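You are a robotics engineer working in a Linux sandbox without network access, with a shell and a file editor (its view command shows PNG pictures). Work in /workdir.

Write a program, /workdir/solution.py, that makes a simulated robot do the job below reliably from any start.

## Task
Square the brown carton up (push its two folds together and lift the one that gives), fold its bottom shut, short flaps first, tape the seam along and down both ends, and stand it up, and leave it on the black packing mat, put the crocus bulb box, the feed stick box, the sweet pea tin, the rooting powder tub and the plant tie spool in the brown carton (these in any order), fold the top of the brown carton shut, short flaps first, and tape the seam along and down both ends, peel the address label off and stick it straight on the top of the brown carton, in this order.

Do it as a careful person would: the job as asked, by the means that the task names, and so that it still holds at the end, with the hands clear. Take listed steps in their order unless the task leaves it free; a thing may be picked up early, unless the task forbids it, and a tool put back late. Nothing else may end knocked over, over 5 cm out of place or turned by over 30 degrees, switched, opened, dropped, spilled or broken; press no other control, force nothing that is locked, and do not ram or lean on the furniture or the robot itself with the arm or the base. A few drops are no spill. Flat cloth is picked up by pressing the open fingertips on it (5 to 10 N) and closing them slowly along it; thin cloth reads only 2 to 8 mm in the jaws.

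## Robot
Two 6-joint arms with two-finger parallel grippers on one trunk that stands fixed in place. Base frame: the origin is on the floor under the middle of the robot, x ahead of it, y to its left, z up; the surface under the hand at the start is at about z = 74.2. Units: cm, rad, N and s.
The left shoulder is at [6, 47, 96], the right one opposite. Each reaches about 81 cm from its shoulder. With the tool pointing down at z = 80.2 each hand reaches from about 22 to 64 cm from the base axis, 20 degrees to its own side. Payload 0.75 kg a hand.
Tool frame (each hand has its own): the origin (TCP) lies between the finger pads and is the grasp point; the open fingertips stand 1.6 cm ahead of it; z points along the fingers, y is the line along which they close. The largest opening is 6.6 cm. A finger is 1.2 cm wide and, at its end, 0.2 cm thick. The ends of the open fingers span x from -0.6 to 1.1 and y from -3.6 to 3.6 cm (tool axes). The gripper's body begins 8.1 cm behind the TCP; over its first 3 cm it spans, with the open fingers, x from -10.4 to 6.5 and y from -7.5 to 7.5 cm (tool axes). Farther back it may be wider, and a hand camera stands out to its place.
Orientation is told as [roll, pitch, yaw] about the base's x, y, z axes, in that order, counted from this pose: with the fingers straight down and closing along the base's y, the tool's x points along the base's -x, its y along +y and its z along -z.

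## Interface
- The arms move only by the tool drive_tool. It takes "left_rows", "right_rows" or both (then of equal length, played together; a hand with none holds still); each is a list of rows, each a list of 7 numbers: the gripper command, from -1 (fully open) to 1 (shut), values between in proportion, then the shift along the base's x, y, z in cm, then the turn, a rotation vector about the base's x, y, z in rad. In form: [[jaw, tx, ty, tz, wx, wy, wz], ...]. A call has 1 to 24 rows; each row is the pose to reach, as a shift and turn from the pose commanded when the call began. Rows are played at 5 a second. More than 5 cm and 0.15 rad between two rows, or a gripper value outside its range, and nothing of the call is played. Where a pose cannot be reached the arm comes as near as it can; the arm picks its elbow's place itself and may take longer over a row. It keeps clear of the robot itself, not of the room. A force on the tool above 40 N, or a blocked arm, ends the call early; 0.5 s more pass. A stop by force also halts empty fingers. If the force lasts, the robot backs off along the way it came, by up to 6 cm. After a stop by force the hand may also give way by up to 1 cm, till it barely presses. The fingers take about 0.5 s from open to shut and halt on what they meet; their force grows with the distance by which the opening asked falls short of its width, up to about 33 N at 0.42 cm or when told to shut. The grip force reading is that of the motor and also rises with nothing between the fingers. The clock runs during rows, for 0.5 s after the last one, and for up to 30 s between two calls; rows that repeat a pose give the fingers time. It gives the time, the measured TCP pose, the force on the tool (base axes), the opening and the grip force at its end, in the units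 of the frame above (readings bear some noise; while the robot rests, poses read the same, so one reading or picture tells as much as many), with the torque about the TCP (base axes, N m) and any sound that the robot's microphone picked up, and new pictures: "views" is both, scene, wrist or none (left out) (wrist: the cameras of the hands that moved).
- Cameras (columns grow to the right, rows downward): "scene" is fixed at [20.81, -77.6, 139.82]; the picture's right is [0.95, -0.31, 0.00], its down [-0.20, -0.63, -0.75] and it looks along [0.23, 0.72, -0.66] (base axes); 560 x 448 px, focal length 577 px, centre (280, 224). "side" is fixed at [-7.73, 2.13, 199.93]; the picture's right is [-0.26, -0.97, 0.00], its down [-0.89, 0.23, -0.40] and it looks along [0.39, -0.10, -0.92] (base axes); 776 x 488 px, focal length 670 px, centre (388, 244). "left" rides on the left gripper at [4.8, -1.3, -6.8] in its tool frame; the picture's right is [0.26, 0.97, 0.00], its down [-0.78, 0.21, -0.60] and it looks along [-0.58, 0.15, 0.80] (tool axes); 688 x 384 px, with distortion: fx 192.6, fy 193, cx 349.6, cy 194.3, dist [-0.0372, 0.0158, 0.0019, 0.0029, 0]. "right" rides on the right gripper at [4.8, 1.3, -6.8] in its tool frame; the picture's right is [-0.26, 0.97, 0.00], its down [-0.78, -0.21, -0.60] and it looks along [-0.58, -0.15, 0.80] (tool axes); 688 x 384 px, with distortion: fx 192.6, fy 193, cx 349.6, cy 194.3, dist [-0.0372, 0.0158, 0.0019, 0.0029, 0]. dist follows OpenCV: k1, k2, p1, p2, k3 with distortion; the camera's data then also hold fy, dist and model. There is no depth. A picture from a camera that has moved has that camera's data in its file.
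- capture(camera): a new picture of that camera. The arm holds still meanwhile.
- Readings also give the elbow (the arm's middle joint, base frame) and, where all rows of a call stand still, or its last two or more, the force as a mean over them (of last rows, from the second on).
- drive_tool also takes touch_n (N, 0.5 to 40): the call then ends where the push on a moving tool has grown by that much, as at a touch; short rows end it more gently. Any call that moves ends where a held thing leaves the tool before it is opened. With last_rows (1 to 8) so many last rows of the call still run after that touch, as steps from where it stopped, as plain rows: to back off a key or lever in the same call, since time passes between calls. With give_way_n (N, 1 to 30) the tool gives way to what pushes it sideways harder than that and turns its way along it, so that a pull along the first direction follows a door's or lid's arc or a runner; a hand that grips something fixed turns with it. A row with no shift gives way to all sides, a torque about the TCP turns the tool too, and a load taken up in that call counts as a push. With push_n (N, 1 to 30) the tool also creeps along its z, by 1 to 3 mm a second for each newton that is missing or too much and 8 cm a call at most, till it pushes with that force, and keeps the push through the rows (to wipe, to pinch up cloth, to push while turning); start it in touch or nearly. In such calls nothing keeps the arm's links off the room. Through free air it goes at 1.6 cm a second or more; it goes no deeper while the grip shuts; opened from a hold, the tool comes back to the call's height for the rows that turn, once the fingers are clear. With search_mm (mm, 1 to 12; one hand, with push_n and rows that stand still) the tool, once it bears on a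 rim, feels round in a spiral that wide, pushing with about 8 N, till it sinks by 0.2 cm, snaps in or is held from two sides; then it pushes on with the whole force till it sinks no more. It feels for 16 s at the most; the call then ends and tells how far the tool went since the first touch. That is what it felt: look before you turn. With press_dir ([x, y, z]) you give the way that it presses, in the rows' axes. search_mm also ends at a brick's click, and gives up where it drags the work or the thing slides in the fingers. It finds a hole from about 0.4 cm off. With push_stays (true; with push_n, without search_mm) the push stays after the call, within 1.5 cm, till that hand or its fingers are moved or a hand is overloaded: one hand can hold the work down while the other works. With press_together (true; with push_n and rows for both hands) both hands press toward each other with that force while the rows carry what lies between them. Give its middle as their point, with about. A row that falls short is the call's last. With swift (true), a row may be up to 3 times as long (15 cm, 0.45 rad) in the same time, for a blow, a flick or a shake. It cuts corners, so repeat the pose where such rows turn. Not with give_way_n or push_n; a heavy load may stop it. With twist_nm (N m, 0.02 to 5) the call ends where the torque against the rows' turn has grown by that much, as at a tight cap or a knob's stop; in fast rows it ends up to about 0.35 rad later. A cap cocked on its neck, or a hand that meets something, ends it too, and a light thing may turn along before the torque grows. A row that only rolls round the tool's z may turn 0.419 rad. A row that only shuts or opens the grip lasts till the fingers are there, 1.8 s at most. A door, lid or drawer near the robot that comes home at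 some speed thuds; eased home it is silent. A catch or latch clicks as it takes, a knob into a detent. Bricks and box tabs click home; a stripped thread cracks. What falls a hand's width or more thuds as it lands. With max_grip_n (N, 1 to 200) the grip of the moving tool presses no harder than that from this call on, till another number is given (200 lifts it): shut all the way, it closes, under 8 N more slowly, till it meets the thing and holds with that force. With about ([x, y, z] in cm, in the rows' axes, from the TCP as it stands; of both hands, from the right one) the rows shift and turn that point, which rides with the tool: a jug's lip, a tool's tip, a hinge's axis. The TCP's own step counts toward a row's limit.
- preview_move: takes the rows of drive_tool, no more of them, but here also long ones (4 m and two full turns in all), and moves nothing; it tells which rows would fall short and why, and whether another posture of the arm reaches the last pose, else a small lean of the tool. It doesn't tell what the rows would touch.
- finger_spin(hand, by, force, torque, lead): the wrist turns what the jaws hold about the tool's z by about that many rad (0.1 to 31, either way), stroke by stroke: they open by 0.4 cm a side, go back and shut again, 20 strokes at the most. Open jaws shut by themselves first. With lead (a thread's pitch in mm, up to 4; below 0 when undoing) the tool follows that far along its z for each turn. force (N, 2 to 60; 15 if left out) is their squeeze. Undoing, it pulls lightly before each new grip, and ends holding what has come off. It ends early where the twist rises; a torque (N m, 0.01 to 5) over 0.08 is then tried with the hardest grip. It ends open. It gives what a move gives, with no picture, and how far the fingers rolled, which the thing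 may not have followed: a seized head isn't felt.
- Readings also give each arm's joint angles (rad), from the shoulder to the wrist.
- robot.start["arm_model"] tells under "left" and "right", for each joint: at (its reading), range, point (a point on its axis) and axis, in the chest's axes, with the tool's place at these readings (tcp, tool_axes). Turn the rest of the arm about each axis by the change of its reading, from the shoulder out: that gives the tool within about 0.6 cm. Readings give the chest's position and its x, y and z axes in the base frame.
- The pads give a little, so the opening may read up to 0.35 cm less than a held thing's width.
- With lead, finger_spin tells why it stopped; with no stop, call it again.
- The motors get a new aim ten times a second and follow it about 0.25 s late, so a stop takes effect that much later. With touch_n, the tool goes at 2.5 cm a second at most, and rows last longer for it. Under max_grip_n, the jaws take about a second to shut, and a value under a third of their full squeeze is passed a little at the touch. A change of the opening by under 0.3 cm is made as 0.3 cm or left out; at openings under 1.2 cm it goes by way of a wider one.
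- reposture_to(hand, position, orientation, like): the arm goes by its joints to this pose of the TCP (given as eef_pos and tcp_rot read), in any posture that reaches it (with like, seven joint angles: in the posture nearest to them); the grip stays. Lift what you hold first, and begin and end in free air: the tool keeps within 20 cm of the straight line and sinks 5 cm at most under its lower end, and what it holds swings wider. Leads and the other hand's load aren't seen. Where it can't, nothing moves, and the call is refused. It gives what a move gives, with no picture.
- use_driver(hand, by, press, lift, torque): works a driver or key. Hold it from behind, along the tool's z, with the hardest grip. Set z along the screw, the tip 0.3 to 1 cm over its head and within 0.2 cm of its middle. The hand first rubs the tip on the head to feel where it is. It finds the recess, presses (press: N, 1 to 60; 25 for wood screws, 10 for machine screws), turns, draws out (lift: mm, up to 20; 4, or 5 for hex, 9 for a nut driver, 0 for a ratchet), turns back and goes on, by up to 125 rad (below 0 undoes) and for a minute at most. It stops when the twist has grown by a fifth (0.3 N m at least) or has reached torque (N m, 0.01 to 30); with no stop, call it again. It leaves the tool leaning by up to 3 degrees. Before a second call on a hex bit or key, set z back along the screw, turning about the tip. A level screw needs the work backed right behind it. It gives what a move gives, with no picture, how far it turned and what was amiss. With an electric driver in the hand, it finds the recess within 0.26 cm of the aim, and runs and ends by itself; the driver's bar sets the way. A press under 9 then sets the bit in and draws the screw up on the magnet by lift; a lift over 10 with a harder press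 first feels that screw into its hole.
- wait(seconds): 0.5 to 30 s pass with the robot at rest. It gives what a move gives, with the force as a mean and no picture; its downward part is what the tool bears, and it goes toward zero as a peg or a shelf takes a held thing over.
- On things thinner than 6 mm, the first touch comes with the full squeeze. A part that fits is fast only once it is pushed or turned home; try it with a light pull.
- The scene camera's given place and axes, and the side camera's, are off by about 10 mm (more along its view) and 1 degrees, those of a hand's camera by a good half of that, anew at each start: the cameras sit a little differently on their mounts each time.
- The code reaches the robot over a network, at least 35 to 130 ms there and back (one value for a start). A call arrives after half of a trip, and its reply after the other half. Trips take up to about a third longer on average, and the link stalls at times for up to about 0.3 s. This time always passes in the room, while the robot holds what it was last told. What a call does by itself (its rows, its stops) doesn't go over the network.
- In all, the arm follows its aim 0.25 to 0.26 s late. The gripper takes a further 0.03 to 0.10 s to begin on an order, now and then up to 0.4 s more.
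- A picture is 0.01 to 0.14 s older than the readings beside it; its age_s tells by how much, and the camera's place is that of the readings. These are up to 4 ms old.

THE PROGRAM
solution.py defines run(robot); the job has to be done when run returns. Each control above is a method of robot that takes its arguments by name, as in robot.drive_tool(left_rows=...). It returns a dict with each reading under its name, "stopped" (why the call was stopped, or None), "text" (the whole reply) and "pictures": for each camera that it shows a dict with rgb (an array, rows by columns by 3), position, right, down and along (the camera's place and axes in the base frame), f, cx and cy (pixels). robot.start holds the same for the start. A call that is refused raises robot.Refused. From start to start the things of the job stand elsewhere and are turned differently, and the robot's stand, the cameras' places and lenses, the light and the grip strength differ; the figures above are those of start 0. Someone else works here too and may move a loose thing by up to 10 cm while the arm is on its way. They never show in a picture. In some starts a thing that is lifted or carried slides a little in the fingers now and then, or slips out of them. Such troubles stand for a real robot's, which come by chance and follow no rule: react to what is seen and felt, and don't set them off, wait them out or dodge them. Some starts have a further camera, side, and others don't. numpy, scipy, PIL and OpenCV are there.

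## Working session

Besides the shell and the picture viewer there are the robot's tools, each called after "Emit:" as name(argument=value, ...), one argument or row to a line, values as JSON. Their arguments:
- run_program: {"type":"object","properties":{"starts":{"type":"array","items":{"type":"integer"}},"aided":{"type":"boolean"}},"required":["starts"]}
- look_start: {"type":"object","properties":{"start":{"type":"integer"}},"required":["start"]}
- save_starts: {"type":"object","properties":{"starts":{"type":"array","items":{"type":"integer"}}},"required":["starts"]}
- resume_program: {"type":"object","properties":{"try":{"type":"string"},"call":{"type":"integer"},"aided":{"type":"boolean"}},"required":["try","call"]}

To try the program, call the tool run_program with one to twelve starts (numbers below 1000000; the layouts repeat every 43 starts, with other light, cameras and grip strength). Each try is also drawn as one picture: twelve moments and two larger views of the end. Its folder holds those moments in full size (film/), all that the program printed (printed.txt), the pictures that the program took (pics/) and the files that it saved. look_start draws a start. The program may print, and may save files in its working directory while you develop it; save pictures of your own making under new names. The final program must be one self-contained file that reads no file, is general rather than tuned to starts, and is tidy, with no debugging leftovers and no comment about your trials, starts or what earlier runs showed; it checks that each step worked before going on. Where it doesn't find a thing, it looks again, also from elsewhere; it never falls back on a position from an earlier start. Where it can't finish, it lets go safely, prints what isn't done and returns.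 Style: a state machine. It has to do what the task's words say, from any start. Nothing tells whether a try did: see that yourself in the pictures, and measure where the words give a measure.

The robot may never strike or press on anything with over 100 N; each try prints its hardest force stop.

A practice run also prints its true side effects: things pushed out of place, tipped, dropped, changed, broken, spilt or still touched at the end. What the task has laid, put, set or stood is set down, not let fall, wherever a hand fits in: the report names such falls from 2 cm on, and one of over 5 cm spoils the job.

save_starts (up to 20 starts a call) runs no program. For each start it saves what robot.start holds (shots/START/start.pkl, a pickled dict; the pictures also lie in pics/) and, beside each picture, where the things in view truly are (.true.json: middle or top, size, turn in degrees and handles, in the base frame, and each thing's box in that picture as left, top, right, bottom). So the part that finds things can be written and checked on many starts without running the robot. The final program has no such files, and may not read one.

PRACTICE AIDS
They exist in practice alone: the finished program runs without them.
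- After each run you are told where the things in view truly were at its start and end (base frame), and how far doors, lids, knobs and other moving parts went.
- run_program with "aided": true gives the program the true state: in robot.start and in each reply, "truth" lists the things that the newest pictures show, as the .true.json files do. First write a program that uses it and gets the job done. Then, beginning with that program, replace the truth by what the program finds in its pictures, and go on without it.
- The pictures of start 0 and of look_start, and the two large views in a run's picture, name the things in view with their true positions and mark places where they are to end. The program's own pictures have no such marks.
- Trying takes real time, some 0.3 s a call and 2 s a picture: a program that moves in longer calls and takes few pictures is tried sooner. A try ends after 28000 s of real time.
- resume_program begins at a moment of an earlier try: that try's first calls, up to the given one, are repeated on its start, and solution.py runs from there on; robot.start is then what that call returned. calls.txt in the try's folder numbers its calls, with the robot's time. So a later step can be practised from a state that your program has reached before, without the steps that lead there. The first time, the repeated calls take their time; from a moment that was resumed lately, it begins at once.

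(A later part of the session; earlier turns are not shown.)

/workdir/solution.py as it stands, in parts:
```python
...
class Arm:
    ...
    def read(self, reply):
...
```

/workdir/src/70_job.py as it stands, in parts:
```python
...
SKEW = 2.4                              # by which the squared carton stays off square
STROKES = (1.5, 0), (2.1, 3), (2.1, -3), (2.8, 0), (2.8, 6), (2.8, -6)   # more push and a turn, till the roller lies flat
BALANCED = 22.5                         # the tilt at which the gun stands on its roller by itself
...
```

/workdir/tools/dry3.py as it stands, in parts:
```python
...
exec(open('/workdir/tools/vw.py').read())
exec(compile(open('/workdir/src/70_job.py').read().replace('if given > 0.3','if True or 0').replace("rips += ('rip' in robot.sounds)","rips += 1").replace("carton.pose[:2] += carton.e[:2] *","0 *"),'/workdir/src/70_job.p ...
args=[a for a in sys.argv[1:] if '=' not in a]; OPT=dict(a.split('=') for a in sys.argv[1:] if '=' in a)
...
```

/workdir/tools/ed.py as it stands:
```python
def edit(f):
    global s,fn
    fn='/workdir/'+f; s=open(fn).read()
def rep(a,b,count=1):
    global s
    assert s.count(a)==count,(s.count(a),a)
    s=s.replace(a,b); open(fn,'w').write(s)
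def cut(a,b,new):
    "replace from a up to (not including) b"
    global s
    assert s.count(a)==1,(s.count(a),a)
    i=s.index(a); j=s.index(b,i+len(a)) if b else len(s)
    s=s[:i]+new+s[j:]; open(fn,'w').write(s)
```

Emit:
resume_program(
  try="204_start137",
  call=147,
  aided=true,
)

```text
start 137: the program ran to its end; ended at 423 s after 127 calls; force stops 0; side effects: none; picture: runs/207_start137/film.png
truly, at the start (base frame, cm): brown carton middle [43.5, 0.5, 74.4], turned -90.0 degrees; black packing mat top [43.5, -7.0, 74.2], turned 90.0 degrees; crocus bulb box middle [33.1, 24.5, 76.0], turned 45.0 degrees; brown carton inside top [39.0, 0.5, 82.0], turned -90.0 degrees; feed stick box middle [45.0, 22.5, 75.2], turned -87.0 degrees; sweet pea tin middle [62.1, 8.4, 75.1], turned -88.0 degrees; rooting powder tub middle [61.2, 18.4, 76.0], turned -54.0 degrees; plant tie spool middle [61.0, 26.7, 76.0], turned -120.0 degrees; address label middle [66.5, -17.0, 81.5], turned -90.0 degrees; hanging planter middle [62.0, 41.0, 121.1], turned 90.0 degrees; brown carton back bottom flap middle [34.6, -14.5, 75.3], turned to 0.0 degrees (shut 90.0, open 0.0); brown carton front bottom flap middle [34.6, 0.5, 74.4], turned to 0.0 degrees (shut 90.0, open 0.0); brown carton left bottom flap middle [35.0, 4.0, 75.0], turned to 0.0 degrees (shut 90.0, open 0.0); brown carton back wall middle [43.5, -14.5, 75.3], turned to 178.0 degrees (shut 90.0, open 0.0); brown carton left wall middle [43.5, 4.0, 75.0], turned to 2.0 degrees (shut 90.0, open 0.0); brown carton back top flap middle [52.4, -14.5, 75.3], turned to 0.0 degrees (shut 90.0, open 0.0)
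truly, at the end (base frame, cm): brown carton middle [44.7, -5.9, 86.8], turned 136.0 degrees; black packing mat top [43.5, -7.0, 74.2], turned 90.0 degrees; crocus bulb box middle [33.7, 30.4, 76.0], turned -30.0 degrees; brown carton inside top [39.3, -11.4, 91.3], turned 136.0 degrees; feed stick box middle [45.0, 22.5, 75.2], turned -87.0 degrees; sweet pea tin middle [51.9, 33.4, 75.1], turned -17.0 degrees; rooting powder tub middle [61.2, 18.4, 76.0], turned -54.0 degrees; plant tie spool middle [61.0, 26.7, 76.0], turned -120.0 degrees; address label middle [66.5, -17.0, 81.5], turned -90.0 degrees; brown carton right wall middle [31.0, -3.5, 86.8], turned to 87.4 degrees (shut 90.0, open 0.0); brown carton right bottom flap middle [33.7, -6.2, 91.2], turned to 94.9 degrees (shut 90.0, open 0.0); brown carton left wall middle [47.2, -19.0, 86.8], turned to 87.4 degrees (shut 90.0, open 0.0); brown carton left bottom flap middle [44.5, -16.2, 91.3], turned to 93.3 degrees (shut 90.0, open 0.0); red tape gun middle [48.1, -36.4, 76.9], turned 5.0 degrees; brown carton left top flap middle [47.2, -19.0, 78.4], turned to 0.0 degrees (shut 90.0, open 0.0); brown carton right top flap middle [31.1, -3.4, 78.4], turned to 0.0 degrees (shut 90.0, open 0.0)
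truly, parts that move: brown carton back bottom flap turns from 90 (shut) to 0 (open) degrees: 0 at the start, -2 to 90.5 on the way, 90.1 at the end; brown carton front bottom flap turns from 90 (shut) to 0 (open) degrees: 0 at the start, 0 to 90.4 on the way, 90.4 at the end; brown carton left bottom flap turns from 90 (shut) to 0 (open) degrees: 0 at the start, 0 to 156.6 on the way, 93.3 at the end; brown carton back wall turns from 90 (shut) to 0 (open) degrees: 178 at the start, 45 to 178 on the way, 92.6 at the end; brown carton left wall turns from 90 (shut) to 0 (open) degrees: 2 at the start, 2 to 135 on the way, 87.4 at the end; brown carton back top flap turns from 90 (shut) to 0 (open) degrees: 0 at the start, -0.1 to 1.9 on the way, 1.3 at the end; brown carton left top flap turns from 90 (shut) to 0 (open) degrees: 0 at the start, 0 to 0 on the way, 0 at the end; brown carton front top flap turns from 90 (shut) to 0 (open) degrees: 0 at the start, 0 to 1.8 on the way, 1.8 at the end
18:46:27 end #274 t422 real 193
```

Emit:
resume_program(
  try="204_start139",
  call=147,
  aided=true,
)

```text
start 139: the program ran to its end; ended at 1582 s after 947 calls; force stops 0; side effects: none; picture: runs/208_start139/film.png
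truly, at the start (base frame, cm): brown carton middle [38.5, -9.5, 74.4], turned -90.0 degrees; black packing mat top [38.5, -17.0, 74.2], turned 90.0 degrees; crocus bulb box middle [31.0, 12.0, 76.0], turned -87.0 degrees; brown carton inside top [34.0, -9.5, 82.0], turned -90.0 degrees; feed stick box middle [40.1, 20.9, 75.2], turned 173.0 degrees; sweet pea tin middle [49.3, 7.8, 75.2], turned 139.0 degrees; rooting powder tub middle [39.4, 11.2, 76.0], turned -33.0 degrees; plant tie spool middle [58.2, 9.9, 76.0], turned 96.0 degrees; address label middle [61.5, -27.0, 81.5], turned -90.0 degrees; brown carton front bottom flap middle [29.6, -9.5, 74.4], turned to 0.0 degrees (shut 90.0, open 0.0); brown carton left bottom flap middle [30.0, -6.0, 75.0], turned to 0.0 degrees (shut 90.0, open 0.0); brown carton left wall middle [38.5, -6.0, 75.0], turned to 2.0 degrees (shut 90.0, open 0.0); brown carton back bottom flap middle [29.6, -24.5, 75.3], turned to 0.0 degrees (shut 90.0, open 0.0); brown carton back wall middle [38.5, -24.5, 75.3], turned to 178.0 degrees (shut 90.0, open 0.0); brown carton left top flap middle [47.0, -6.0, 75.0], turned to 0.0 degrees (shut 90.0, open 0.0); brown carton front top flap middle [47.4, -9.5, 74.4], turned to 0.0 degrees (shut 90.0, open 0.0)
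truly, at the end (base frame, cm): brown carton middle [43.2, -5.8, 86.8], turned 134.0 degrees; crocus bulb box middle [29.8, 31.8, 76.0], turned -33.0 degrees; brown carton inside top [37.7, -11.2, 91.3], turned 134.0 degrees; feed stick box middle [40.1, 20.9, 75.2], turned 173.0 degrees; sweet pea tin middle [49.3, 7.8, 75.2], turned 139.0 degrees; rooting powder tub middle [39.4, 11.2, 76.0], turned -33.0 degrees; plant tie spool middle [58.2, 9.9, 76.0], turned 96.0 degrees; address label middle [61.5, -27.0, 81.5], turned -90.0 degrees; hanging planter middle [57.0, 31.0, 121.1], turned 90.0 degrees; red tape gun middle [43.1, -46.4, 76.9], turned 1.0 degrees; brown carton back wall middle [31.8, -16.1, 86.8], turned to 92.4 degrees (shut 90.0, open 0.0); brown carton back bottom flap middle [34.5, -13.5, 91.9], turned to 90.0 degrees (shut 90.0, open 0.0); brown carton left bottom flap middle [42.7, -16.2, 91.3], turned to 93.0 degrees (shut 90.0, open 0.0); tube plug middle [49.6, 54.4, 74.7], turned -90.0 degrees; brown carton left wall middle [45.3, -19.0, 86.8], turned to 87.6 degrees (shut 90.0, open 0.0); brown carton back top flap middle [32.2, -15.7, 77.9], turned to 8.6 degrees (shut 90.0, open 0.0)
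truly, parts that move: brown carton front bottom flap turns from 90 (shut) to 0 (open) degrees: 0 at the start, 0 to 90.4 on the way, 90.4 at the end; brown carton left bottom flap turns from 90 (shut) to 0 (open) degrees: 0 at the start, 0 to 159.5 on the way, 93 at the end; brown carton left wall turns from 90 (shut) to 0 (open) degrees: 2 at the start, 2 to 135 on the way, 87.6 at the end; brown carton back bottom flap turns from 90 (shut) to 0 (open) degrees: 0 at the start, -1.5 to 90.4 on the way, 90 at the end; brown carton back wall turns from 90 (shut) to 0 (open) degrees: 178 at the start, 45 to 178 on the way, 92.4 at the end; brown carton left top flap turns from 90 (shut) to 0 (open) degrees: 0 at the start, 0 to 0.2 on the way, 0.1 at the end; brown carton front top flap turns from 90 (shut) to 0 (open) degrees: 0 at the start, -3.8 to 4.7 on the way, -0.5 at the end; brown carton back top flap turns from 90 (shut) to 0 (open) degrees: 0 at the start, -1.2 to 18.2 on the way, 8.6 at the end
18:51:48 seal: the tape does not stick to an end wall
 seal: the tape does not stick to an end wall
 seal: the tape does not stick to an end wall
 seal: the tape does not stick to an end wall
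 seal: the tape does not stick to an end wall
 seal: the tape gun has twisted in the fingers
 seal: the tape does not stick to an end wall
 seal: the tape does not stick to an end wall
 Traceback Failed it did not work in 8 tries [('step', 2243)]
 end #1094 t1582 real 1195
```

```bash
cd /workdir; grep -vE "see |^#[0-9]+ (right down|down|held|gun|up|tilt)" runs/207_start137/log.txt | cut -c1-150 | sed -n 1,60p; echo; grep -E "stroke -1|^#[0-9]+ \[-1[0-9]|inhand|looked|^seal|lags|heard" runs/208_start139/log.txt | grep -vE "heard r+ip" | cut -c1-130 | head -90
```

```text
== #147 t246 r0 seal
#172 inhand h[-4.4 -0.1 -1.5] c[ 5.  -1.8 -1.4] lean -1.3 w1.86 roll 10.5
#175 looked -0.6 x0.0z-2.2 h[-4.4  0.  -1.5] c[ 5.  -1.7 -1.5] lean -1.0 w1.86
#lags 12.099999999999994 [ 0 -1  1 -1  1  4  7]
#190 [12.5 -0.  -3.5] rel [ 12.2   0.5  -3.9 -50.3  -2.3] F [ 4  4 -5] w1.86 carton off [-0.2  0.1  0.8]
#193 [12.4 -0.  -3.5] rel [ 12.3   0.5  -4.  -50.4  -2.7] F [ 8  4 -6] w1.86 carton off [-0.2  0.1  0.8]
#196 [12.4 -0.1 -3.5] rel [ 12.3   0.6  -4.  -50.4  -2.7] F [ 7  4 -8] w1.86 carton off [-0.2  0.   0.8]
  #197 heard rip
#199 [12.3 -0.  -3.4] rel [ 12.4   0.6  -4.1 -50.   -2.7] F [ 8  6 -7] w1.86 carton off [-0.2  0.   0.8]
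#stroke 1 5.5 0
  #200 heard rip
#202 [12.  -0.1  0.3] rel [ 12.3   0.7  -0.6 -50.   -2.7] F [  5  -1 -11] w1.89 carton off [-0.4  0.   0.8]
#205 [12.3 -0.2  0.2] rel [ 12.4   0.6  -0.8 -49.3  -2.3] F [ 0  0 -9] w1.89 carton off [-0.2  0.   0.8]
#208 [10.7  0.   2.9] rel [ 10.9   1.3   2.3 -10.2  -1.7] F [ 5  8 -5] w1.86 carton off [-0.2  0.   0.8]
#209 looked 0.2 x0.0z-2.1 h[-4.3  0.  -1.7] c[ 5.1 -1.8 -1.4] lean 0.2 w1.86
  #211 heard rip
#213 [9.6 0.1 1.9] rel [ 9.7  0.6  1.4 -9.3 -0.8] F [0 0 8] w1.86 carton off [-0.2  0.   0.8]
  #214 heard rrip
#216 [3.5 0.  1.9] rel [ 3.5  0.4  1.4 -4.7 -0.4] F [2 5 6] w1.86 carton off [-0.2  0.   0.8]
  #219 heard rrrip
#221 [-9.   0.   1.8] rel [-8.2  0.3  1.5 25.4  0.1] F [ 3 -5  4] w1.86 carton off [-0.2  0.   0.8]
  #224 heard rip
#226 [-15.   -0.1  -0.7] rel [-14.3  -0.   -0.8  70.1   2.3] F [ 8 -5 -2] w1.86 carton off [-0.2  0.2  0.8]
#226 inhand h[-4.5  0.1 -1.8] c[ 4.9 -1.7 -1.8] lean -1.3 w1.86
#lags 13.099999999999994 [-2 -3 -2 -2 -1  2  4]
#stroke -1 4.5 0
#238 [-12.1  -0.   -4. ] rel [-12.8   2.3  -4.1  71.3  -4.9] F [-6  2  0] w1.86 carton off [1.1 0.2 0.8]
#stroke -1 5.1 3
#241 [-11.8   0.   -4. ] rel [-12.8   1.7  -4.4  70.7  -4.9] F [-5  0  0] w1.89 carton off [1.1 0.2 0.8]
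#stroke -1 5.1 -3
  #242 heard rip
#244 [-11.7  -0.1  -4. ] rel [-12.9  -0.3  -4.9  69.5   5.3] F [-4  0 -1] w1.89 carton off [1.1 0.2 0.8]
#247 [-11.9  -0.2  -5.3] rel [-13.1   0.   -6.   68.9   1.9] F [ -6   7 -10] w1.89 carton off [1.1 0.2 0.8]
  #248 heard snap
#251 [-21.8  -0.2   4.1] rel [-23.5  -0.1   3.7  21.9   1.4] F [ 0  0 -9] w1.89 carton off [1.1 0.2 0.8]
== #251 t377 r159 put_gun_away
== #265 t408 r182 check_tape
#reach [array([], dtype=float64), array([5.1, 5.1])]
end #274 t422 real 193

#174 inhand h[-5.2 -0.1 -1.1] c[ 4.2 -1.7 -1.1] lean -1.3 w2.19 roll 10.5
#177 looked -0.7 x-0.8z-0.9 h[-5.3 -0.2 -1.1] c[ 4.  -1.8 -1. ] lean -0.8 w2.19
#lags 12.399999999999995 [-1  0 -1  1  4  6]
#218 looked 4.2 x0.0z-0.9 h[-5.  -0.2 -1.5] c[ 4.3 -1.8 -0.6] lean 4.0 w2.19
#235 [-15.   -0.1  -0.4] rel [-14.2  -1.   -0.5  68.9   4.4] F [ 6 -3 -1] w2.19 carton off [-0.3  0.3  0.4]
#235 inhand h[-5.2 -0.4 -1. ] c[ 4.3 -2.  -0.6] lean 0.8 w2.19
#lags 13.099999999999994 [-1 -4 -2 -3 -1  1  3]
#stroke -1 4.5 0
#247 [-11.7  -0.3  -4. ] rel [-12.9  -4.   -5.3  66.8  11.9] F [-4  1 -1] w2.24 carton off [0.9 0.3 0.4]
#stroke -1 5.1 3
#250 [-11.4  -0.1  -4. ] rel [-12.9  -3.6  -5.7  65.8   9.2] F [-3  0 -1] w2.30 carton off [0.9 0.3 0.4]
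#stroke -1 5.1 -3
#253 [-11.1  -0.   -4. ] rel [-12.9  -3.9  -6.1  64.1  15.7] F [-3  0 -1] w2.32 carton off [0.9 0.3 0.4]
#stroke -1 5.8 0
#256 [-11.1  -0.1  -3.9] rel [-13.   -3.8  -6.   64.2  12.8] F [-4  0 -1] w2.34 carton off [0.9 0.3 0.4]
#stroke -1 5.8 6
#259 [-11.   -0.1  -4. ] rel [-13.   -3.6  -6.4  63.3   7.1] F [-3  0  0] w2.36 carton off [0.9 0.3 0.4]
#stroke -1 5.8 -6
#262 [-10.6   0.1  -3.9] rel [-12.7  -4.1  -6.3  62.9  19.2] F [-4  0 -1] w2.38 carton off [0.8 0.4 0.4]
seal: the tape does not stick to an end wall
  #267 heard snap
#313 inhand h[-4.3 -0.2 -2.5] c[ 5.  -1.7 -2.2] lean 0.4 w1.82 roll 10.5
#316 looked 0.6 x-0.1z-2.1 h[-4.4 -0.3 -2.5] c[ 4.9 -1.8 -2.2] lean 0.6 w1.82
#lags 12.399999999999995 [-1  0  0  2  4  7]
#349 looked 2.6 x0.0z-2.5 h[-4.1 -0.3 -2.8] c[ 5.3 -1.8 -2.1] lean 3.1 w1.77
#366 [-14.7  -0.2  -0.6] rel [-13.4  -0.9  -0.8  68.8   4.9] F [ 7 -5 -3] w1.77 carton off [-0.5  0.1  0.6]
#366 inhand h[-4.1 -0.5 -2.2] c[ 5.3 -2.  -2.2] lean -1.5 w1.77
#lags 13.399999999999995 [-2 -1 -1 -1  2  4]
#stroke -1 4.5 0
#377 [-11.4  -0.1  -3.9] rel [-12.7  -6.3  -4.8  69.5  20.7] F [-3 -1  0] w1.81 carton off [1.  0.1 0.6]
#stroke -1 5.1 3
#380 [-11.6  -0.2  -4. ] rel [-12.8  -6.1  -4.9  68.4  17.1] F [-6  2  0] w1.81 carton off [1.  0.1 0.6]
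#stroke -1 5.1 -3
#383 [-11.1   0.   -3.9] rel [-12.6  -6.1  -5.1  67.9  23.6] F [-4 -1  0] w1.82 carton off [1.  0.1 0.6]
#stroke -1 5.8 0
#386 [-11.3  -0.1  -4. ] rel [-12.8  -6.1  -5.2  68.1  20.3] F [-2 -1  0] w1.82 carton off [1.  0.1 0.6]
#stroke -1 5.8 6
#389 [-11.2  -0.1  -3.9] rel [-12.8  -5.9  -5.6  65.9  14.5] F [-4  1  1] w1.94 carton off [1.  0.1 0.6]
#stroke -1 5.8 -6
#392 [-10.5   0.1  -3.7] rel [-12.5  -6.1  -5.7  65.4  27. ] F [-3  0 -1] w1.94 carton off [1.  0.1 0.6]
seal: the tape does not stick to an end wall
  #397 heard snap
#443 inhand h[-4.2 -0.2 -2.9] c[ 5.2 -1.7 -2.5] lean 1.2 w1.75 roll 10.5
#446 looked 2.1 x0.0z-2.3 h[-4.2 -0.3 -2.9] c[ 5.2 -1.7 -2.3] lean 1.8 w1.75
#lags 12.699999999999996 [-1  0  0  3  5]
#472 looked 1.9 x0.0z-2.4 h[-4.1 -0.2 -2.8] c[ 5.3 -1.9 -2.3] lean 1.7 w1.73
  #474 heard snap, rip
#489 [-14.8  -0.   -0.7] rel [-13.4  -0.1  -0.8  68.9   2.5] F [ 9 -5 -2] w1.73 carton off [-0.7  0.4  1.3]
#489 inhand h[-4.1 -0.4 -2.4] c[ 5.3 -2.  -2.1] lean 0.4 w1.73
#lags 13.699999999999996 [-2 -3 -2  0  3]
#stroke -1 4.5 0
#499 [-11.5  -0.   -4.1] rel [-12.9  -5.6  -4.8  69.6  18. ] F [-2  0 -1] w1.77 carton off [1.1 0.4 1.3]
#stroke -1 5.1 3
#502 [-11.6   0.   -3.8] rel [-13.   -5.7  -4.7  69.1  15.5] F [-3 -1 -1] w1.77 carton off [1.1 0.4 1.3]
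#stroke -1 5.1 -3
#505 [-11.2   0.2  -4.1] rel [-12.7  -5.9  -5.3  68.6  22.3] F [-2 -1  0] w1.77 carton off [1.1 0.4 1.3]
#stroke -1 5.8 0
#508 [-11.2  -0.1  -4. ] rel [-12.8  -6.   -4.8  69.5  19.3] F [ 0 -3 -1] w1.79 carton off [1.1 0.4 1.3]
#stroke -1 5.8 6
#511 [-11.4   0.1  -3.8] rel [-13.   -5.5  -5.1  67.4  12.7] F [-5  1 -1] w1.84 carton off [1.2 0.4 1.3]
#stroke -1 5.8 -6
#514 [-10.6   0.3  -3.7] rel [-12.6  -5.8  -5.1  67.1  25.3] F [-4  1  0] w1.84 carton off [1.2 0.4 1.3]
seal: the tape does not stick to an end wall
  #516 heard snap
#565 inhand h[-4.4 -0.2 -2.3] c[ 4.9 -1.8 -2.3] lean -1.8 w1.84 roll 10.5
#568 looked -1.5 x-0.1z-2.0 h[-4.5 -0.3 -2.2] c[ 4.8 -1.9 -2.1] lean -1.0 w1.84
#lags 12.699999999999996 [-3 -2 -3  0  3]
#596 looked -2.1 x0.0z-2.4 h[-4.3 -0.3 -2.4] c[ 5.1 -1.9 -2.4] lean -1.6 w1.77
#613 [-14.8   0.1  -0.5] rel [-13.8  -0.3  -0.7  68.3   3.8] F [10 -6 -3] w1.77 carton off [-0.4  0.3  1. ]
#613 inhand h[-4.2 -0.5 -1.9] c[ 5.2 -2.  -2.5] lean -4.9 w1.77
#lags 13.099999999999994 [-1 -1 -1  0  1  4  6]
#stroke -1 4.5 0
#625 [-11.8   0.1  -4. ] rel [-13.   -4.8  -4.9  68.4  16.2] F [-2 -1 -2] w1.82 carton off [0.9 0.3 1. ]
#stroke -1 5.1 3
#628 [-11.7   0.   -3.9] rel [-13.   -5.1  -5.2  67.3  14.2] F [-2 -1 -2] w1.86 carton off [0.9 0.3 1. ]
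#stroke -1 5.1 -3
#631 [-11.3   0.2  -4.2] rel [-12.7  -5.4  -5.4  67.4  21.1] F [-1 -2 -1] w1.86 carton off [0.9 0.3 1. ]
#stroke -1 5.8 0
#634 [-11.2   0.1  -4.1] rel [-12.9  -5.8  -5.6  67.5  19.8] F [ 1 -4 -1] w1.92 carton off [0.9 0.3 1. ]
#stroke -1 5.8 6
#637 [-11.3   0.2  -3.9] rel [-13.1  -5.2  -6.   64.7  13.1] F [-5  0 -2] w1.99 carton off [0.9 0.3 1. ]
#stroke -1 5.8 -6
#640 [-10.8   0.4  -3.7] rel [-12.5  -5.3  -5.4  65.8  24.6] F [-3  1  0] w1.94 carton off [0.9 0.3 1. ]
seal: the tape does not stick to an end wall
  #645 heard snap
#698 inhand h[-4.4 -0.2 -2.1] c[ 5.  -1.7 -1.8] lean 0.3 w1.86 roll 10.5
#701 looked -0.0 x-0.1z-1.8 h[-4.5 -0.3 -2.1] c[ 4.9 -1.8 -1.8] lean 0.4 w1.86
#lags 12.399999999999995 [0 0 0 1 3 6]
#734 looked 0.6 x0.0z-2.0 h[-4.2 -0.3 -2.1] c[ 5.1 -1.9 -1.8] lean 0.7 w1.86
#751 [-14.8  -0.   -0.5] rel [-14.    0.5  -0.9  68.2   3.1] F [ 8 -5 -3] w1.84 carton off [-0.2 -0.4  1.1]
```

```bash
cd /workdir; cat > tmp/e.py <<'EOF'
exec(open('tools/ed.py').read()); edit('src/70_job.py')
rep('''STROKES = (1.5, 0), (2.1, 3), (2.1, -3), (2.8, 0), (2.8, 6), (2.8, -6)   # more push and a turn, till the roller lies flat''',
'''STROKES = (1.5, 0), (2.1, 2.7), (2.1, 5.4), (2.1, -2.7), (3, 0), (2.5, -5)      # more push, and a turn to lay the roller flat''')
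EOF
python3 tmp/e.py; ./mkfinal; cp solution.py final2.py; grep -n "stroke" solution.py
```

```text
2217 lines
2035:        def stroke(force, turn):
2046:        check(any(stroke(force + more, turn) for more, turn in STROKES), 'the tape does not stick to an end wall')
```

Emit:
run_program(
  starts=[140,141,142,143,144,145,146,147,148,149,150,151],
)

```text
start 140: the program ran to its end; ended at 1118 s after 647 calls; force stops 0; side effects: none; picture: runs/209_start140/film.png
truly, at the start (base frame, cm): brown carton middle [33.7, -2.2, 74.4], turned -74.0 degrees; black packing mat top [38.5, -7.0, 74.2], turned 90.0 degrees; crocus bulb box middle [32.8, 30.0, 76.0], turned 114.0 degrees; brown carton inside top [29.4, -3.4, 82.0], turned -74.0 degrees; feed stick box middle [41.5, 19.3, 75.2], turned 166.0 degrees; sweet pea tin middle [56.0, 31.2, 75.1], turned 73.0 degrees; rooting powder tub middle [57.5, 20.6, 76.0], turned -120.0 degrees; plant tie spool middle [56.3, 9.5, 76.0], turned 111.0 degrees; address label middle [64.1, -21.3, 81.5], turned -87.0 degrees; hanging planter middle [57.0, 41.0, 121.1], turned 90.0 degrees; brown carton back wall middle [37.7, -16.6, 75.3], turned to 178.0 degrees (shut 90.0, open 0.0); brown carton left wall middle [32.7, 1.2, 75.0], turned to 2.0 degrees (shut 90.0, open 0.0); brown carton front bottom flap middle [25.1, -4.6, 74.4], turned to 0.0 degrees (shut 90.0, open 0.0); brown carton back bottom flap middle [29.1, -19.0, 75.3], turned to 0.0 degrees (shut 90.0, open 0.0); brown carton left bottom flap middle [24.5, -1.1, 75.0], turned to 0.0 degrees (shut 90.0, open 0.0); brown carton front top flap middle [42.2, 0.2, 74.4], turned to 0.0 degrees (shut 90.0, open 0.0)
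truly, at the end (base frame, cm): brown carton middle [42.8, -3.3, 79.4], turned -164.0 degrees; black packing mat top [38.5, -7.0, 74.2], turned 90.0 degrees; address label middle [40.6, 3.8, 84.7], turned -75.0 degrees; brown carton right top flap middle [33.3, 2.1, 84.0], turned to 91.4 degrees (shut 90.0, open 0.0); brown carton front top flap middle [41.8, 0.3, 84.5], turned to 90.2 degrees (shut 90.0, open 0.0); brown carton back top flap middle [39.1, 7.6, 84.5], turned to 90.3 degrees (shut 90.0, open 0.0); brown carton right wall middle [29.7, 1.0, 79.4], turned to 87.5 degrees (shut 90.0, open 0.0); brown carton back wall middle [38.1, 11.3, 79.4], turned to 92.5 degrees (shut 90.0, open 0.0); brown carton left top flap middle [47.6, 5.8, 84.0], turned to 91.3 degrees (shut 90.0, open 0.0); brown carton left wall middle [51.2, 7.0, 79.4], turned to 87.5 degrees (shut 90.0, open 0.0); hanging planter middle [57.0, 41.0, 121.1], turned 90.0 degrees; red tape gun middle [47.4, -38.1, 76.9], turned 2.0 degrees; label feeder middle [66.7, -21.1, 77.7], turned -87.0 degrees
truly, parts that move: brown carton back wall turns from 90 (shut) to 0 (open) degrees: 178 at the start, 45.5 to 178 on the way, 92.5 at the end; brown carton left wall turns from 90 (shut) to 0 (open) degrees: 2 at the start, 2 to 134.5 on the way, 87.5 at the end; brown carton front bottom flap turns from 90 (shut) to 0 (open) degrees: 0 at the start, 0 to 90.5 on the way, 90.3 at the end; brown carton back bottom flap turns from 90 (shut) to 0 (open) degrees: 0 at the start, -2.8 to 90.5 on the way, 90 at the end; brown carton left bottom flap turns from 90 (shut) to 0 (open) degrees: 0 at the start, 0 to 159.3 on the way, 89.7 at the end; brown carton front top flap turns from 90 (shut) to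 0 (open) degrees: 0 at the start, -71 to 90.4 on the way, 90.2 at the end; brown carton back top flap turns from 90 (shut) to 0 (open) degrees: 0 at the start, -71.6 to 90.4 on the way, 90.3 at the end; brown carton left top flap turns from 90 (shut) to 0 (open) degrees: 0 at the start, -0.6 to 159.2 on the way, 91.3 at the end
square_up: a finger slipped over a fold

start 141: the program ran to its end; ended at 1189 s after 692 calls; force stops 0; side effects: none; picture: runs/209_start141/film.png
truly, at the start (base frame, cm): brown carton middle [38.8, -14.9, 74.4], turned -98.0 degrees; black packing mat top [43.5, -17.0, 74.2], turned 90.0 degrees; crocus bulb box middle [33.1, 9.8, 76.0], turned 179.0 degrees; brown carton inside top [34.4, -14.3, 82.0], turned -98.0 degrees; feed stick box middle [43.9, 19.2, 75.2], turned -71.0 degrees; sweet pea tin middle [51.1, 6.9, 75.3], turned 144.0 degrees; rooting powder tub middle [59.9, 10.0, 76.0], turned -78.0 degrees; plant tie spool middle [61.0, -8.6, 76.1], turned 159.0 degrees; address label middle [63.0, -27.5, 81.5], turned -90.0 degrees; brown carton left bottom flap middle [30.9, -10.3, 75.0], turned to 0.0 degrees (shut 90.0, open 0.0); brown carton front bottom flap middle [30.0, -13.7, 74.4], turned to 0.0 degrees (shut 90.0, open 0.0); brown carton left wall middle [39.3, -11.4, 75.0], turned to 2.0 degrees (shut 90.0, open 0.0); brown carton back bottom flap middle [27.9, -28.5, 75.3], turned to 0.0 degrees (shut 90.0, open 0.0); brown carton back wall middle [36.7, -29.8, 75.3], turned to 178.0 degrees (shut 90.0, open 0.0); brown carton left top flap middle [47.7, -12.6, 75.0], turned to 0.0 degrees (shut 90.0, open 0.0); brown carton front top flap middle [47.6, -16.1, 74.4], turned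 to 0.0 degrees (shut 90.0, open 0.0)
truly, at the end (base frame, cm): brown carton middle [45.8, -13.3, 79.4], turned -166.0 degrees; address label middle [43.6, -6.1, 84.7], turned -77.0 degrees; brown carton right top flap middle [36.4, -7.6, 83.9], turned to 93.2 degrees (shut 90.0, open 0.0); brown carton front top flap middle [44.8, -9.6, 84.5], turned to 90.3 degrees (shut 90.0, open 0.0); brown carton back top flap middle [42.3, -2.3, 84.5], turned to 90.4 degrees (shut 90.0, open 0.0); brown carton right wall middle [32.7, -8.6, 79.4], turned to 87.4 degrees (shut 90.0, open 0.0); brown carton left top flap middle [50.8, -4.3, 83.8], turned to 94.9 degrees (shut 90.0, open 0.0); brown carton back wall middle [41.4, 1.5, 79.4], turned to 92.6 degrees (shut 90.0, open 0.0); brown carton left wall middle [54.4, -3.2, 79.4], turned to 87.4 degrees (shut 90.0, open 0.0); hanging planter middle [62.0, 31.0, 121.1], turned 90.0 degrees; label feeder middle [65.6, -27.5, 77.7], turned -90.0 degrees
truly, parts that move: brown carton left bottom flap turns from 90 (shut) to 0 (open) degrees: 0 at the start, 0 to 158.4 on the way, 89.7 at the end; brown carton front bottom flap turns from 90 (shut) to 0 (open) degrees: 0 at the start, 0 to 90.4 on the way, 90.1 at the end; brown carton left wall turns from 90 (shut) to 0 (open) degrees: 2 at the start, 2 to 135 on the way, 87.4 at the end; brown carton back bottom flap turns from 90 (shut) to 0 (open) degrees: 0 at the start, -2.3 to 90.5 on the way, 90 at the end; brown carton back wall turns from 90 (shut) to 0 (open) degrees: 178 at the start, 45 to 178 on the way, 92.6 at the end; brown carton left top flap turns from 90 (shut) to 0 (open) degrees: 0 at the start, -0.1 to 159.3 on the way, 94.9 at the end; brown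 carton front top flap turns from 90 (shut) to 0 (open) degrees: 0 at the start, -73 to 90.5 on the way, 90.3 at the end; brown carton back top flap turns from 90 (shut) to 0 (open) degrees: 0 at the start, -66.7 to 90.4 on the way, 90.4 at the end
make_room: the crocus bulb box has moved

start 142: the program ran to its end; ended at 1131 s after 655 calls; force stops 0; side effects: none; picture: runs/209_start142/film.png
truly, at the start (base frame, cm): brown carton middle [40.4, -4.4, 74.4], turned -74.0 degrees; black packing mat top [43.5, -2.0, 74.2], turned 90.0 degrees; crocus bulb box middle [31.6, 24.7, 76.1], turned -94.0 degrees; brown carton inside top [36.2, -5.6, 82.0], turned -74.0 degrees; feed stick box middle [51.0, 30.7, 75.2], turned -121.0 degrees; sweet pea tin middle [34.2, 40.8, 75.1], turned 73.0 degrees; rooting powder tub middle [61.8, 25.8, 76.0], turned -72.0 degrees; plant tie spool middle [62.0, 15.4, 76.0], turned -32.0 degrees; address label middle [69.8, -16.1, 81.5], turned -82.0 degrees; brown carton left bottom flap middle [31.3, -3.3, 75.0], turned to 0.0 degrees (shut 90.0, open 0.0); brown carton front bottom flap middle [31.9, -6.8, 74.4], turned to 0.0 degrees (shut 90.0, open 0.0); brown carton left wall middle [39.5, -1.0, 75.0], turned to 2.0 degrees (shut 90.0, open 0.0); brown carton back bottom flap middle [36.0, -21.2, 75.3], turned to 0.0 degrees (shut 90.0, open 0.0); brown carton back wall middle [44.5, -18.8, 75.3], turned to 178.0 degrees (shut 90.0, open 0.0); brown carton left top flap middle [47.7, 1.3, 75.0], turned to 0.0 degrees (shut 90.0, open 0.0); brown carton front top flap middle [49.0, -2.0, 74.4], turned to 0.0 degrees (shut 90.0, open 0.0)
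truly, at the end (base frame, cm): brown carton middle [44.5, 1.6, 79.4], turned -164.0 degrees; black packing mat top [43.5, -2.0, 74.2], turned 90.0 degrees; address label middle [41.9, 8.5, 84.7], turned -75.0 degrees; brown carton right top flap middle [35.0, 7.1, 83.8], turned to 94.3 degrees (shut 90.0, open 0.0); brown carton front top flap middle [43.5, 5.3, 84.5], turned to 90.3 degrees (shut 90.0, open 0.0); brown carton back top flap middle [40.8, 12.6, 84.5], turned to 90.4 degrees (shut 90.0, open 0.0); brown carton right wall middle [31.4, 5.9, 79.4], turned to 87.4 degrees (shut 90.0, open 0.0); brown carton left top flap middle [49.3, 10.8, 83.7], turned to 95.8 degrees (shut 90.0, open 0.0); brown carton back wall middle [39.7, 16.2, 79.4], turned to 92.6 degrees (shut 90.0, open 0.0); hanging planter middle [62.0, 46.0, 121.1], turned 90.0 degrees; brown carton left wall middle [52.9, 12.0, 79.4], turned to 87.4 degrees (shut 90.0, open 0.0); leaflet middle [77.9, 17.0, 87.3], turned -90.0 degrees
truly, parts that move: brown carton left bottom flap turns from 90 (shut) to 0 (open) degrees: 0 at the start, 0 to 158.4 on the way, 89.7 at the end; brown carton front bottom flap turns from 90 (shut) to 0 (open) degrees: 0 at the start, 0 to 90.4 on the way, 90 at the end; brown carton left wall turns from 90 (shut) to 0 (open) degrees: 2 at the start, 2 to 135 on the way, 87.4 at the end; brown carton back bottom flap turns from 90 (shut) to 0 (open) degrees: 0 at the start, -2.7 to 90.5 on the way, 90 at the end; brown carton back wall turns from 90 (shut) to 0 (open) degrees: 178 at the start, 45 to 178 on the way, 92.6 at the end; brown carton left top flap turns from 90 (shut) to 0 (open) degrees: 0 at the start, -1 to 160.6 on the way, 95.8 at the end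; brown carton front top flap turns from 90 (shut) to 0 (open) degrees: 0 at the start, -71.6 to 90.5 on the way, 90.3 at the end; brown carton back top flap turns from 90 (shut) to 0 (open) degrees: 0 at the start, -73.9 to 90.4 on the way, 90.4 at the end
seal: a long flap seems to have sprung up

start 143: the program ran to its end; ended at 1457 s after 809 calls; force stops 0; side effects: none; picture: runs/209_start143/film.png
truly, at the start (base frame, cm): brown carton middle [43.5, -9.5, 74.4], turned -90.0 degrees; black packing mat top [43.5, -17.0, 74.2], turned 90.0 degrees; crocus bulb box middle [32.5, 18.8, 76.0], turned -115.0 degrees; brown carton inside top [39.0, -9.5, 82.0], turned -90.0 degrees; feed stick box middle [45.0, 12.5, 75.2], turned -87.0 degrees; sweet pea tin middle [53.0, 8.1, 75.2], turned -117.0 degrees; rooting powder tub middle [64.0, -10.7, 76.0], turned -69.0 degrees; plant tie spool middle [61.9, 14.8, 76.0], turned -19.0 degrees; address label middle [66.5, -27.0, 81.5], turned -90.0 degrees; brown carton front bottom flap middle [34.6, -9.5, 74.4], turned to 0.0 degrees (shut 90.0, open 0.0); brown carton left bottom flap middle [35.0, -6.0, 75.0], turned to 0.0 degrees (shut 90.0, open 0.0); brown carton back bottom flap middle [34.6, -24.5, 75.3], turned to 0.0 degrees (shut 90.0, open 0.0); brown carton right bottom flap middle [35.0, -28.0, 74.6], turned to -0.0 degrees (shut 90.0, open 0.0); brown carton left wall middle [43.5, -6.0, 75.0], turned to 2.0 degrees (shut 90.0, open 0.0); brown carton back wall middle [43.5, -24.5, 75.3], turned to 178.0 degrees (shut 90.0, open 0.0); brown carton right wall middle [43.5, -28.0, 74.6], turned to 2.0 degrees (shut 90.0, open 0.0)
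truly, at the end (base frame, cm): brown carton middle [43.5, -13.8, 79.4], turned -164.0 degrees; black packing mat top [43.5, -17.0, 74.2], turned 90.0 degrees; address label middle [41.0, -6.4, 84.7], turned -74.0 degrees; brown carton right top flap middle [33.9, -8.4, 83.9], turned to 93.3 degrees (shut 90.0, open 0.0); brown carton front top flap middle [42.4, -10.1, 84.5], turned to 90.3 degrees (shut 90.0, open 0.0); brown carton back top flap middle [39.6, -2.9, 84.5], turned to 90.3 degrees (shut 90.0, open 0.0); brown carton right wall middle [30.3, -9.6, 79.4], turned to 87.4 degrees (shut 90.0, open 0.0); brown carton left top flap middle [48.1, -4.6, 83.8], turned to 94.8 degrees (shut 90.0, open 0.0); brown carton back wall middle [38.6, 0.8, 79.4], turned to 92.6 degrees (shut 90.0, open 0.0); hanging planter middle [62.0, 31.0, 121.1], turned 90.0 degrees; brown carton left wall middle [51.8, -3.4, 79.4], turned to 87.4 degrees (shut 90.0, open 0.0); red tape gun middle [47.8, -45.6, 76.9], turned 4.0 degrees; label feeder middle [69.1, -27.0, 77.7], turned -90.0 degrees
truly, parts that move: brown carton front bottom flap turns from 90 (shut) to 0 (open) degrees: 0 at the start, 0 to 90.5 on the way, 90.1 at the end; brown carton left bottom flap turns from 90 (shut) to 0 (open) degrees: 0 at the start, 0 to 158.5 on the way, 89.7 at the end; brown carton back bottom flap turns from 90 (shut) to 0 (open) degrees: 0 at the start, -2.2 to 90.5 on the way, 90 at the end; brown carton right bottom flap turns from 90 (shut) to 0 (open) degrees: -0 at the start, -0 to 159.1 on the way, 89.7 at the end; brown carton left wall turns from 90 (shut) to 0 (open) degrees: 2 at the start, 2 to 135 on the way, 87.4 at the end; brown carton back wall turns from 90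 (shut) to 0 (open) degrees: 178 at the start, 45 to 178 on the way, 92.6 at the end; brown carton right wall turns from 90 (shut) to 0 (open) degrees: 2 at the start, 2 to 135 on the way, 87.4 at the end; brown carton back top flap turns from 90 (shut) to 0 (open) degrees: 0 at the start, -70.4 to 90.4 on the way, 90.3 at the end
seal: the tape gun sits askew in the hand

start 144: the program ran to its end; ended at 1574 s after 902 calls; force stops 0; side effects: none; picture: runs/209_start144/film.png
truly, at the start (base frame, cm): brown carton middle [42.8, -7.2, 74.4], turned -87.0 degrees; black packing mat top [43.5, -12.0, 74.2], turned 90.0 degrees; crocus bulb box middle [33.0, 23.3, 76.0], turned -69.0 degrees; brown carton inside top [38.4, -7.4, 82.0], turned -87.0 degrees; feed stick box middle [45.7, 23.7, 75.2], turned -76.0 degrees; sweet pea tin middle [55.0, 21.0, 75.1], turned -99.0 degrees; rooting powder tub middle [61.6, 9.3, 76.0], turned -155.0 degrees; plant tie spool middle [44.2, 11.7, 76.1], turned 0.0 degrees; address label middle [64.8, -23.1, 81.5], turned -106.0 degrees; brown carton back bottom flap middle [34.6, -22.6, 75.3], turned to 0.0 degrees (shut 90.0, open 0.0); brown carton back wall middle [43.5, -22.2, 75.3], turned to 178.0 degrees (shut 90.0, open 0.0); brown carton front bottom flap middle [34.0, -7.6, 74.4], turned to 0.0 degrees (shut 90.0, open 0.0); brown carton right bottom flap middle [35.2, -26.1, 74.6], turned to -0.0 degrees (shut 90.0, open 0.0); brown carton right wall middle [43.7, -25.7, 74.6], turned to 2.0 degrees (shut 90.0, open 0.0); brown carton left bottom flap middle [34.2, -4.1, 75.0], turned to 0.0 degrees (shut 90.0, open 0.0); brown carton left wall middle [42.7, -3.7, 75.0], turned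 to 2.0 degrees (shut 90.0, open 0.0)
truly, at the end (base frame, cm): brown carton middle [45.0, -8.1, 79.4], turned -165.0 degrees; black packing mat top [43.5, -12.0, 74.2], turned 90.0 degrees; address label middle [43.1, -0.7, 84.7], turned -77.0 degrees; brown carton right top flap middle [35.5, -2.5, 83.9], turned to 92.7 degrees (shut 90.0, open 0.0); brown carton front top flap middle [44.0, -4.4, 84.5], turned to 90.3 degrees (shut 90.0, open 0.0); brown carton back top flap middle [41.4, 2.9, 84.5], turned to 90.4 degrees (shut 90.0, open 0.0); brown carton right wall middle [31.9, -3.6, 79.4], turned to 87.4 degrees (shut 90.0, open 0.0); brown carton left top flap middle [49.9, 1.0, 83.7], turned to 95.9 degrees (shut 90.0, open 0.0); brown carton back wall middle [40.4, 6.6, 79.4], turned to 92.6 degrees (shut 90.0, open 0.0); hanging planter middle [62.0, 36.0, 121.1], turned 90.0 degrees; brown carton left wall middle [53.5, 2.1, 79.4], turned to 87.4 degrees (shut 90.0, open 0.0); label feeder middle [67.3, -23.8, 77.7], turned -106.0 degrees; leaflet middle [77.9, 7.0, 87.3], turned -90.0 degrees; red tape gun middle [51.3, -41.7, 76.9], turned 9.0 degrees
truly, parts that move: brown carton back bottom flap turns from 90 (shut) to 0 (open) degrees: 0 at the start, -1.8 to 90.5 on the way, 90 at the end; brown carton back wall turns from 90 (shut) to 0 (open) degrees: 178 at the start, 45 to 178 on the way, 92.6 at the end; brown carton front bottom flap turns from 90 (shut) to 0 (open) degrees: 0 at the start, 0 to 90.4 on the way, 90.1 at the end; brown carton right bottom flap turns from 90 (shut) to 0 (open) degrees: -0 at the start, -0 to 162.2 on the way, 89.7 at the end; brown carton right wall turns from 90 (shut) to 0 (open) degrees: 2 at the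 start, 2 to 135 on the way, 87.4 at the end; brown carton left bottom flap turns from 90 (shut) to 0 (open) degrees: 0 at the start, 0 to 158.2 on the way, 89.7 at the end; brown carton left wall turns from 90 (shut) to 0 (open) degrees: 2 at the start, 2 to 135 on the way, 87.4 at the end; brown carton back top flap turns from 90 (shut) to 0 (open) degrees: 0 at the start, -71.2 to 90.4 on the way, 90.4 at the end

start 145: the program ran to its end; ended at 1185 s after 688 calls; force stops 0; side effects: none; picture: runs/209_start145/film.png
truly, at the start (base frame, cm): brown carton middle [38.1, 2.9, 74.4], turned -93.0 degrees; black packing mat top [43.5, -7.0, 74.2], turned 90.0 degrees; crocus bulb box middle [32.1, 22.2, 76.0], turned -94.0 degrees; brown carton inside top [33.7, 3.2, 82.0], turned -93.0 degrees; feed stick box middle [44.6, 26.9, 75.2], turned -101.0 degrees; sweet pea tin middle [54.9, 26.6, 75.1], turned 166.0 degrees; rooting powder tub middle [61.8, 15.8, 76.0], turned 102.0 degrees; plant tie spool middle [59.7, -4.8, 76.2], turned -25.0 degrees; address label middle [63.8, -18.9, 81.5], turned -101.0 degrees; hanging planter middle [62.0, 41.0, 121.1], turned 90.0 degrees; brown carton back bottom flap middle [28.4, -11.5, 75.3], turned to 0.0 degrees (shut 90.0, open 0.0); brown carton back wall middle [37.3, -12.0, 75.3], turned to 178.0 degrees (shut 90.0, open 0.0); brown carton left wall middle [38.3, 6.4, 75.0], turned to 2.0 degrees (shut 90.0, open 0.0); brown carton front bottom flap middle [29.3, 3.4, 74.4], turned to 0.0 degrees (shut 90.0, open 0.0); brown carton left bottom flap middle [29.9, 6.9, 75.0], turned to 0.0 degrees (shut 90.0, open 0.0); brown carton left top flap middle [46.8, 6.0, 75.0], turned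 to 0.0 degrees (shut 90.0, open 0.0)
truly, at the end (base frame, cm): brown carton middle [45.0, -3.6, 79.4], turned -165.0 degrees; black packing mat top [43.5, -7.0, 74.2], turned 90.0 degrees; address label middle [42.6, 3.3, 84.7], turned -75.0 degrees; brown carton right top flap middle [35.5, 1.9, 84.0], turned to 91.5 degrees (shut 90.0, open 0.0); brown carton front top flap middle [44.0, 0.1, 84.5], turned to 90.3 degrees (shut 90.0, open 0.0); brown carton back top flap middle [41.3, 7.4, 84.5], turned to 90.3 degrees (shut 90.0, open 0.0); brown carton right wall middle [31.9, 0.8, 79.4], turned to 87.6 degrees (shut 90.0, open 0.0); brown carton left top flap middle [49.8, 5.6, 83.9], turned to 93.8 degrees (shut 90.0, open 0.0); brown carton back wall middle [40.3, 11.1, 79.4], turned to 92.4 degrees (shut 90.0, open 0.0); brown carton left wall middle [53.4, 6.7, 79.4], turned to 87.6 degrees (shut 90.0, open 0.0); hanging planter middle [62.0, 41.0, 121.1], turned 90.0 degrees; label feeder middle [66.4, -19.4, 77.7], turned -101.0 degrees; red tape gun middle [45.9, -37.7, 76.9], turned -2.0 degrees
truly, parts that move: brown carton back bottom flap turns from 90 (shut) to 0 (open) degrees: 0 at the start, -3 to 90.5 on the way, 90 at the end; brown carton back wall turns from 90 (shut) to 0 (open) degrees: 178 at the start, 45.1 to 178 on the way, 92.4 at the end; brown carton left wall turns from 90 (shut) to 0 (open) degrees: 2 at the start, 2 to 134.9 on the way, 87.6 at the end; brown carton front bottom flap turns from 90 (shut) to 0 (open) degrees: 0 at the start, 0 to 90.5 on the way, 90 at the end; brown carton left bottom flap turns from 90 (shut) to 0 (open) degrees: 0 at the start, 0 to 159.8 on the way, 89.7 at the end; brown carton left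 top flap turns from 90 (shut) to 0 (open) degrees: 0 at the start, -1.3 to 157.6 on the way, 93.8 at the end; brown carton back top flap turns from 90 (shut) to 0 (open) degrees: 0 at the start, -72.1 to 90.4 on the way, 90.3 at the end; brown carton right wall turns from 90 (shut) to 0 (open) degrees: 2 at the start, 2 to 134.9 on the way, 87.6 at the end
pack: the crocus bulb box has moved

start 146: the program ran to its end; ended at 1587 s after 923 calls; force stops 0; side effects: none; picture: runs/209_start146/film.png
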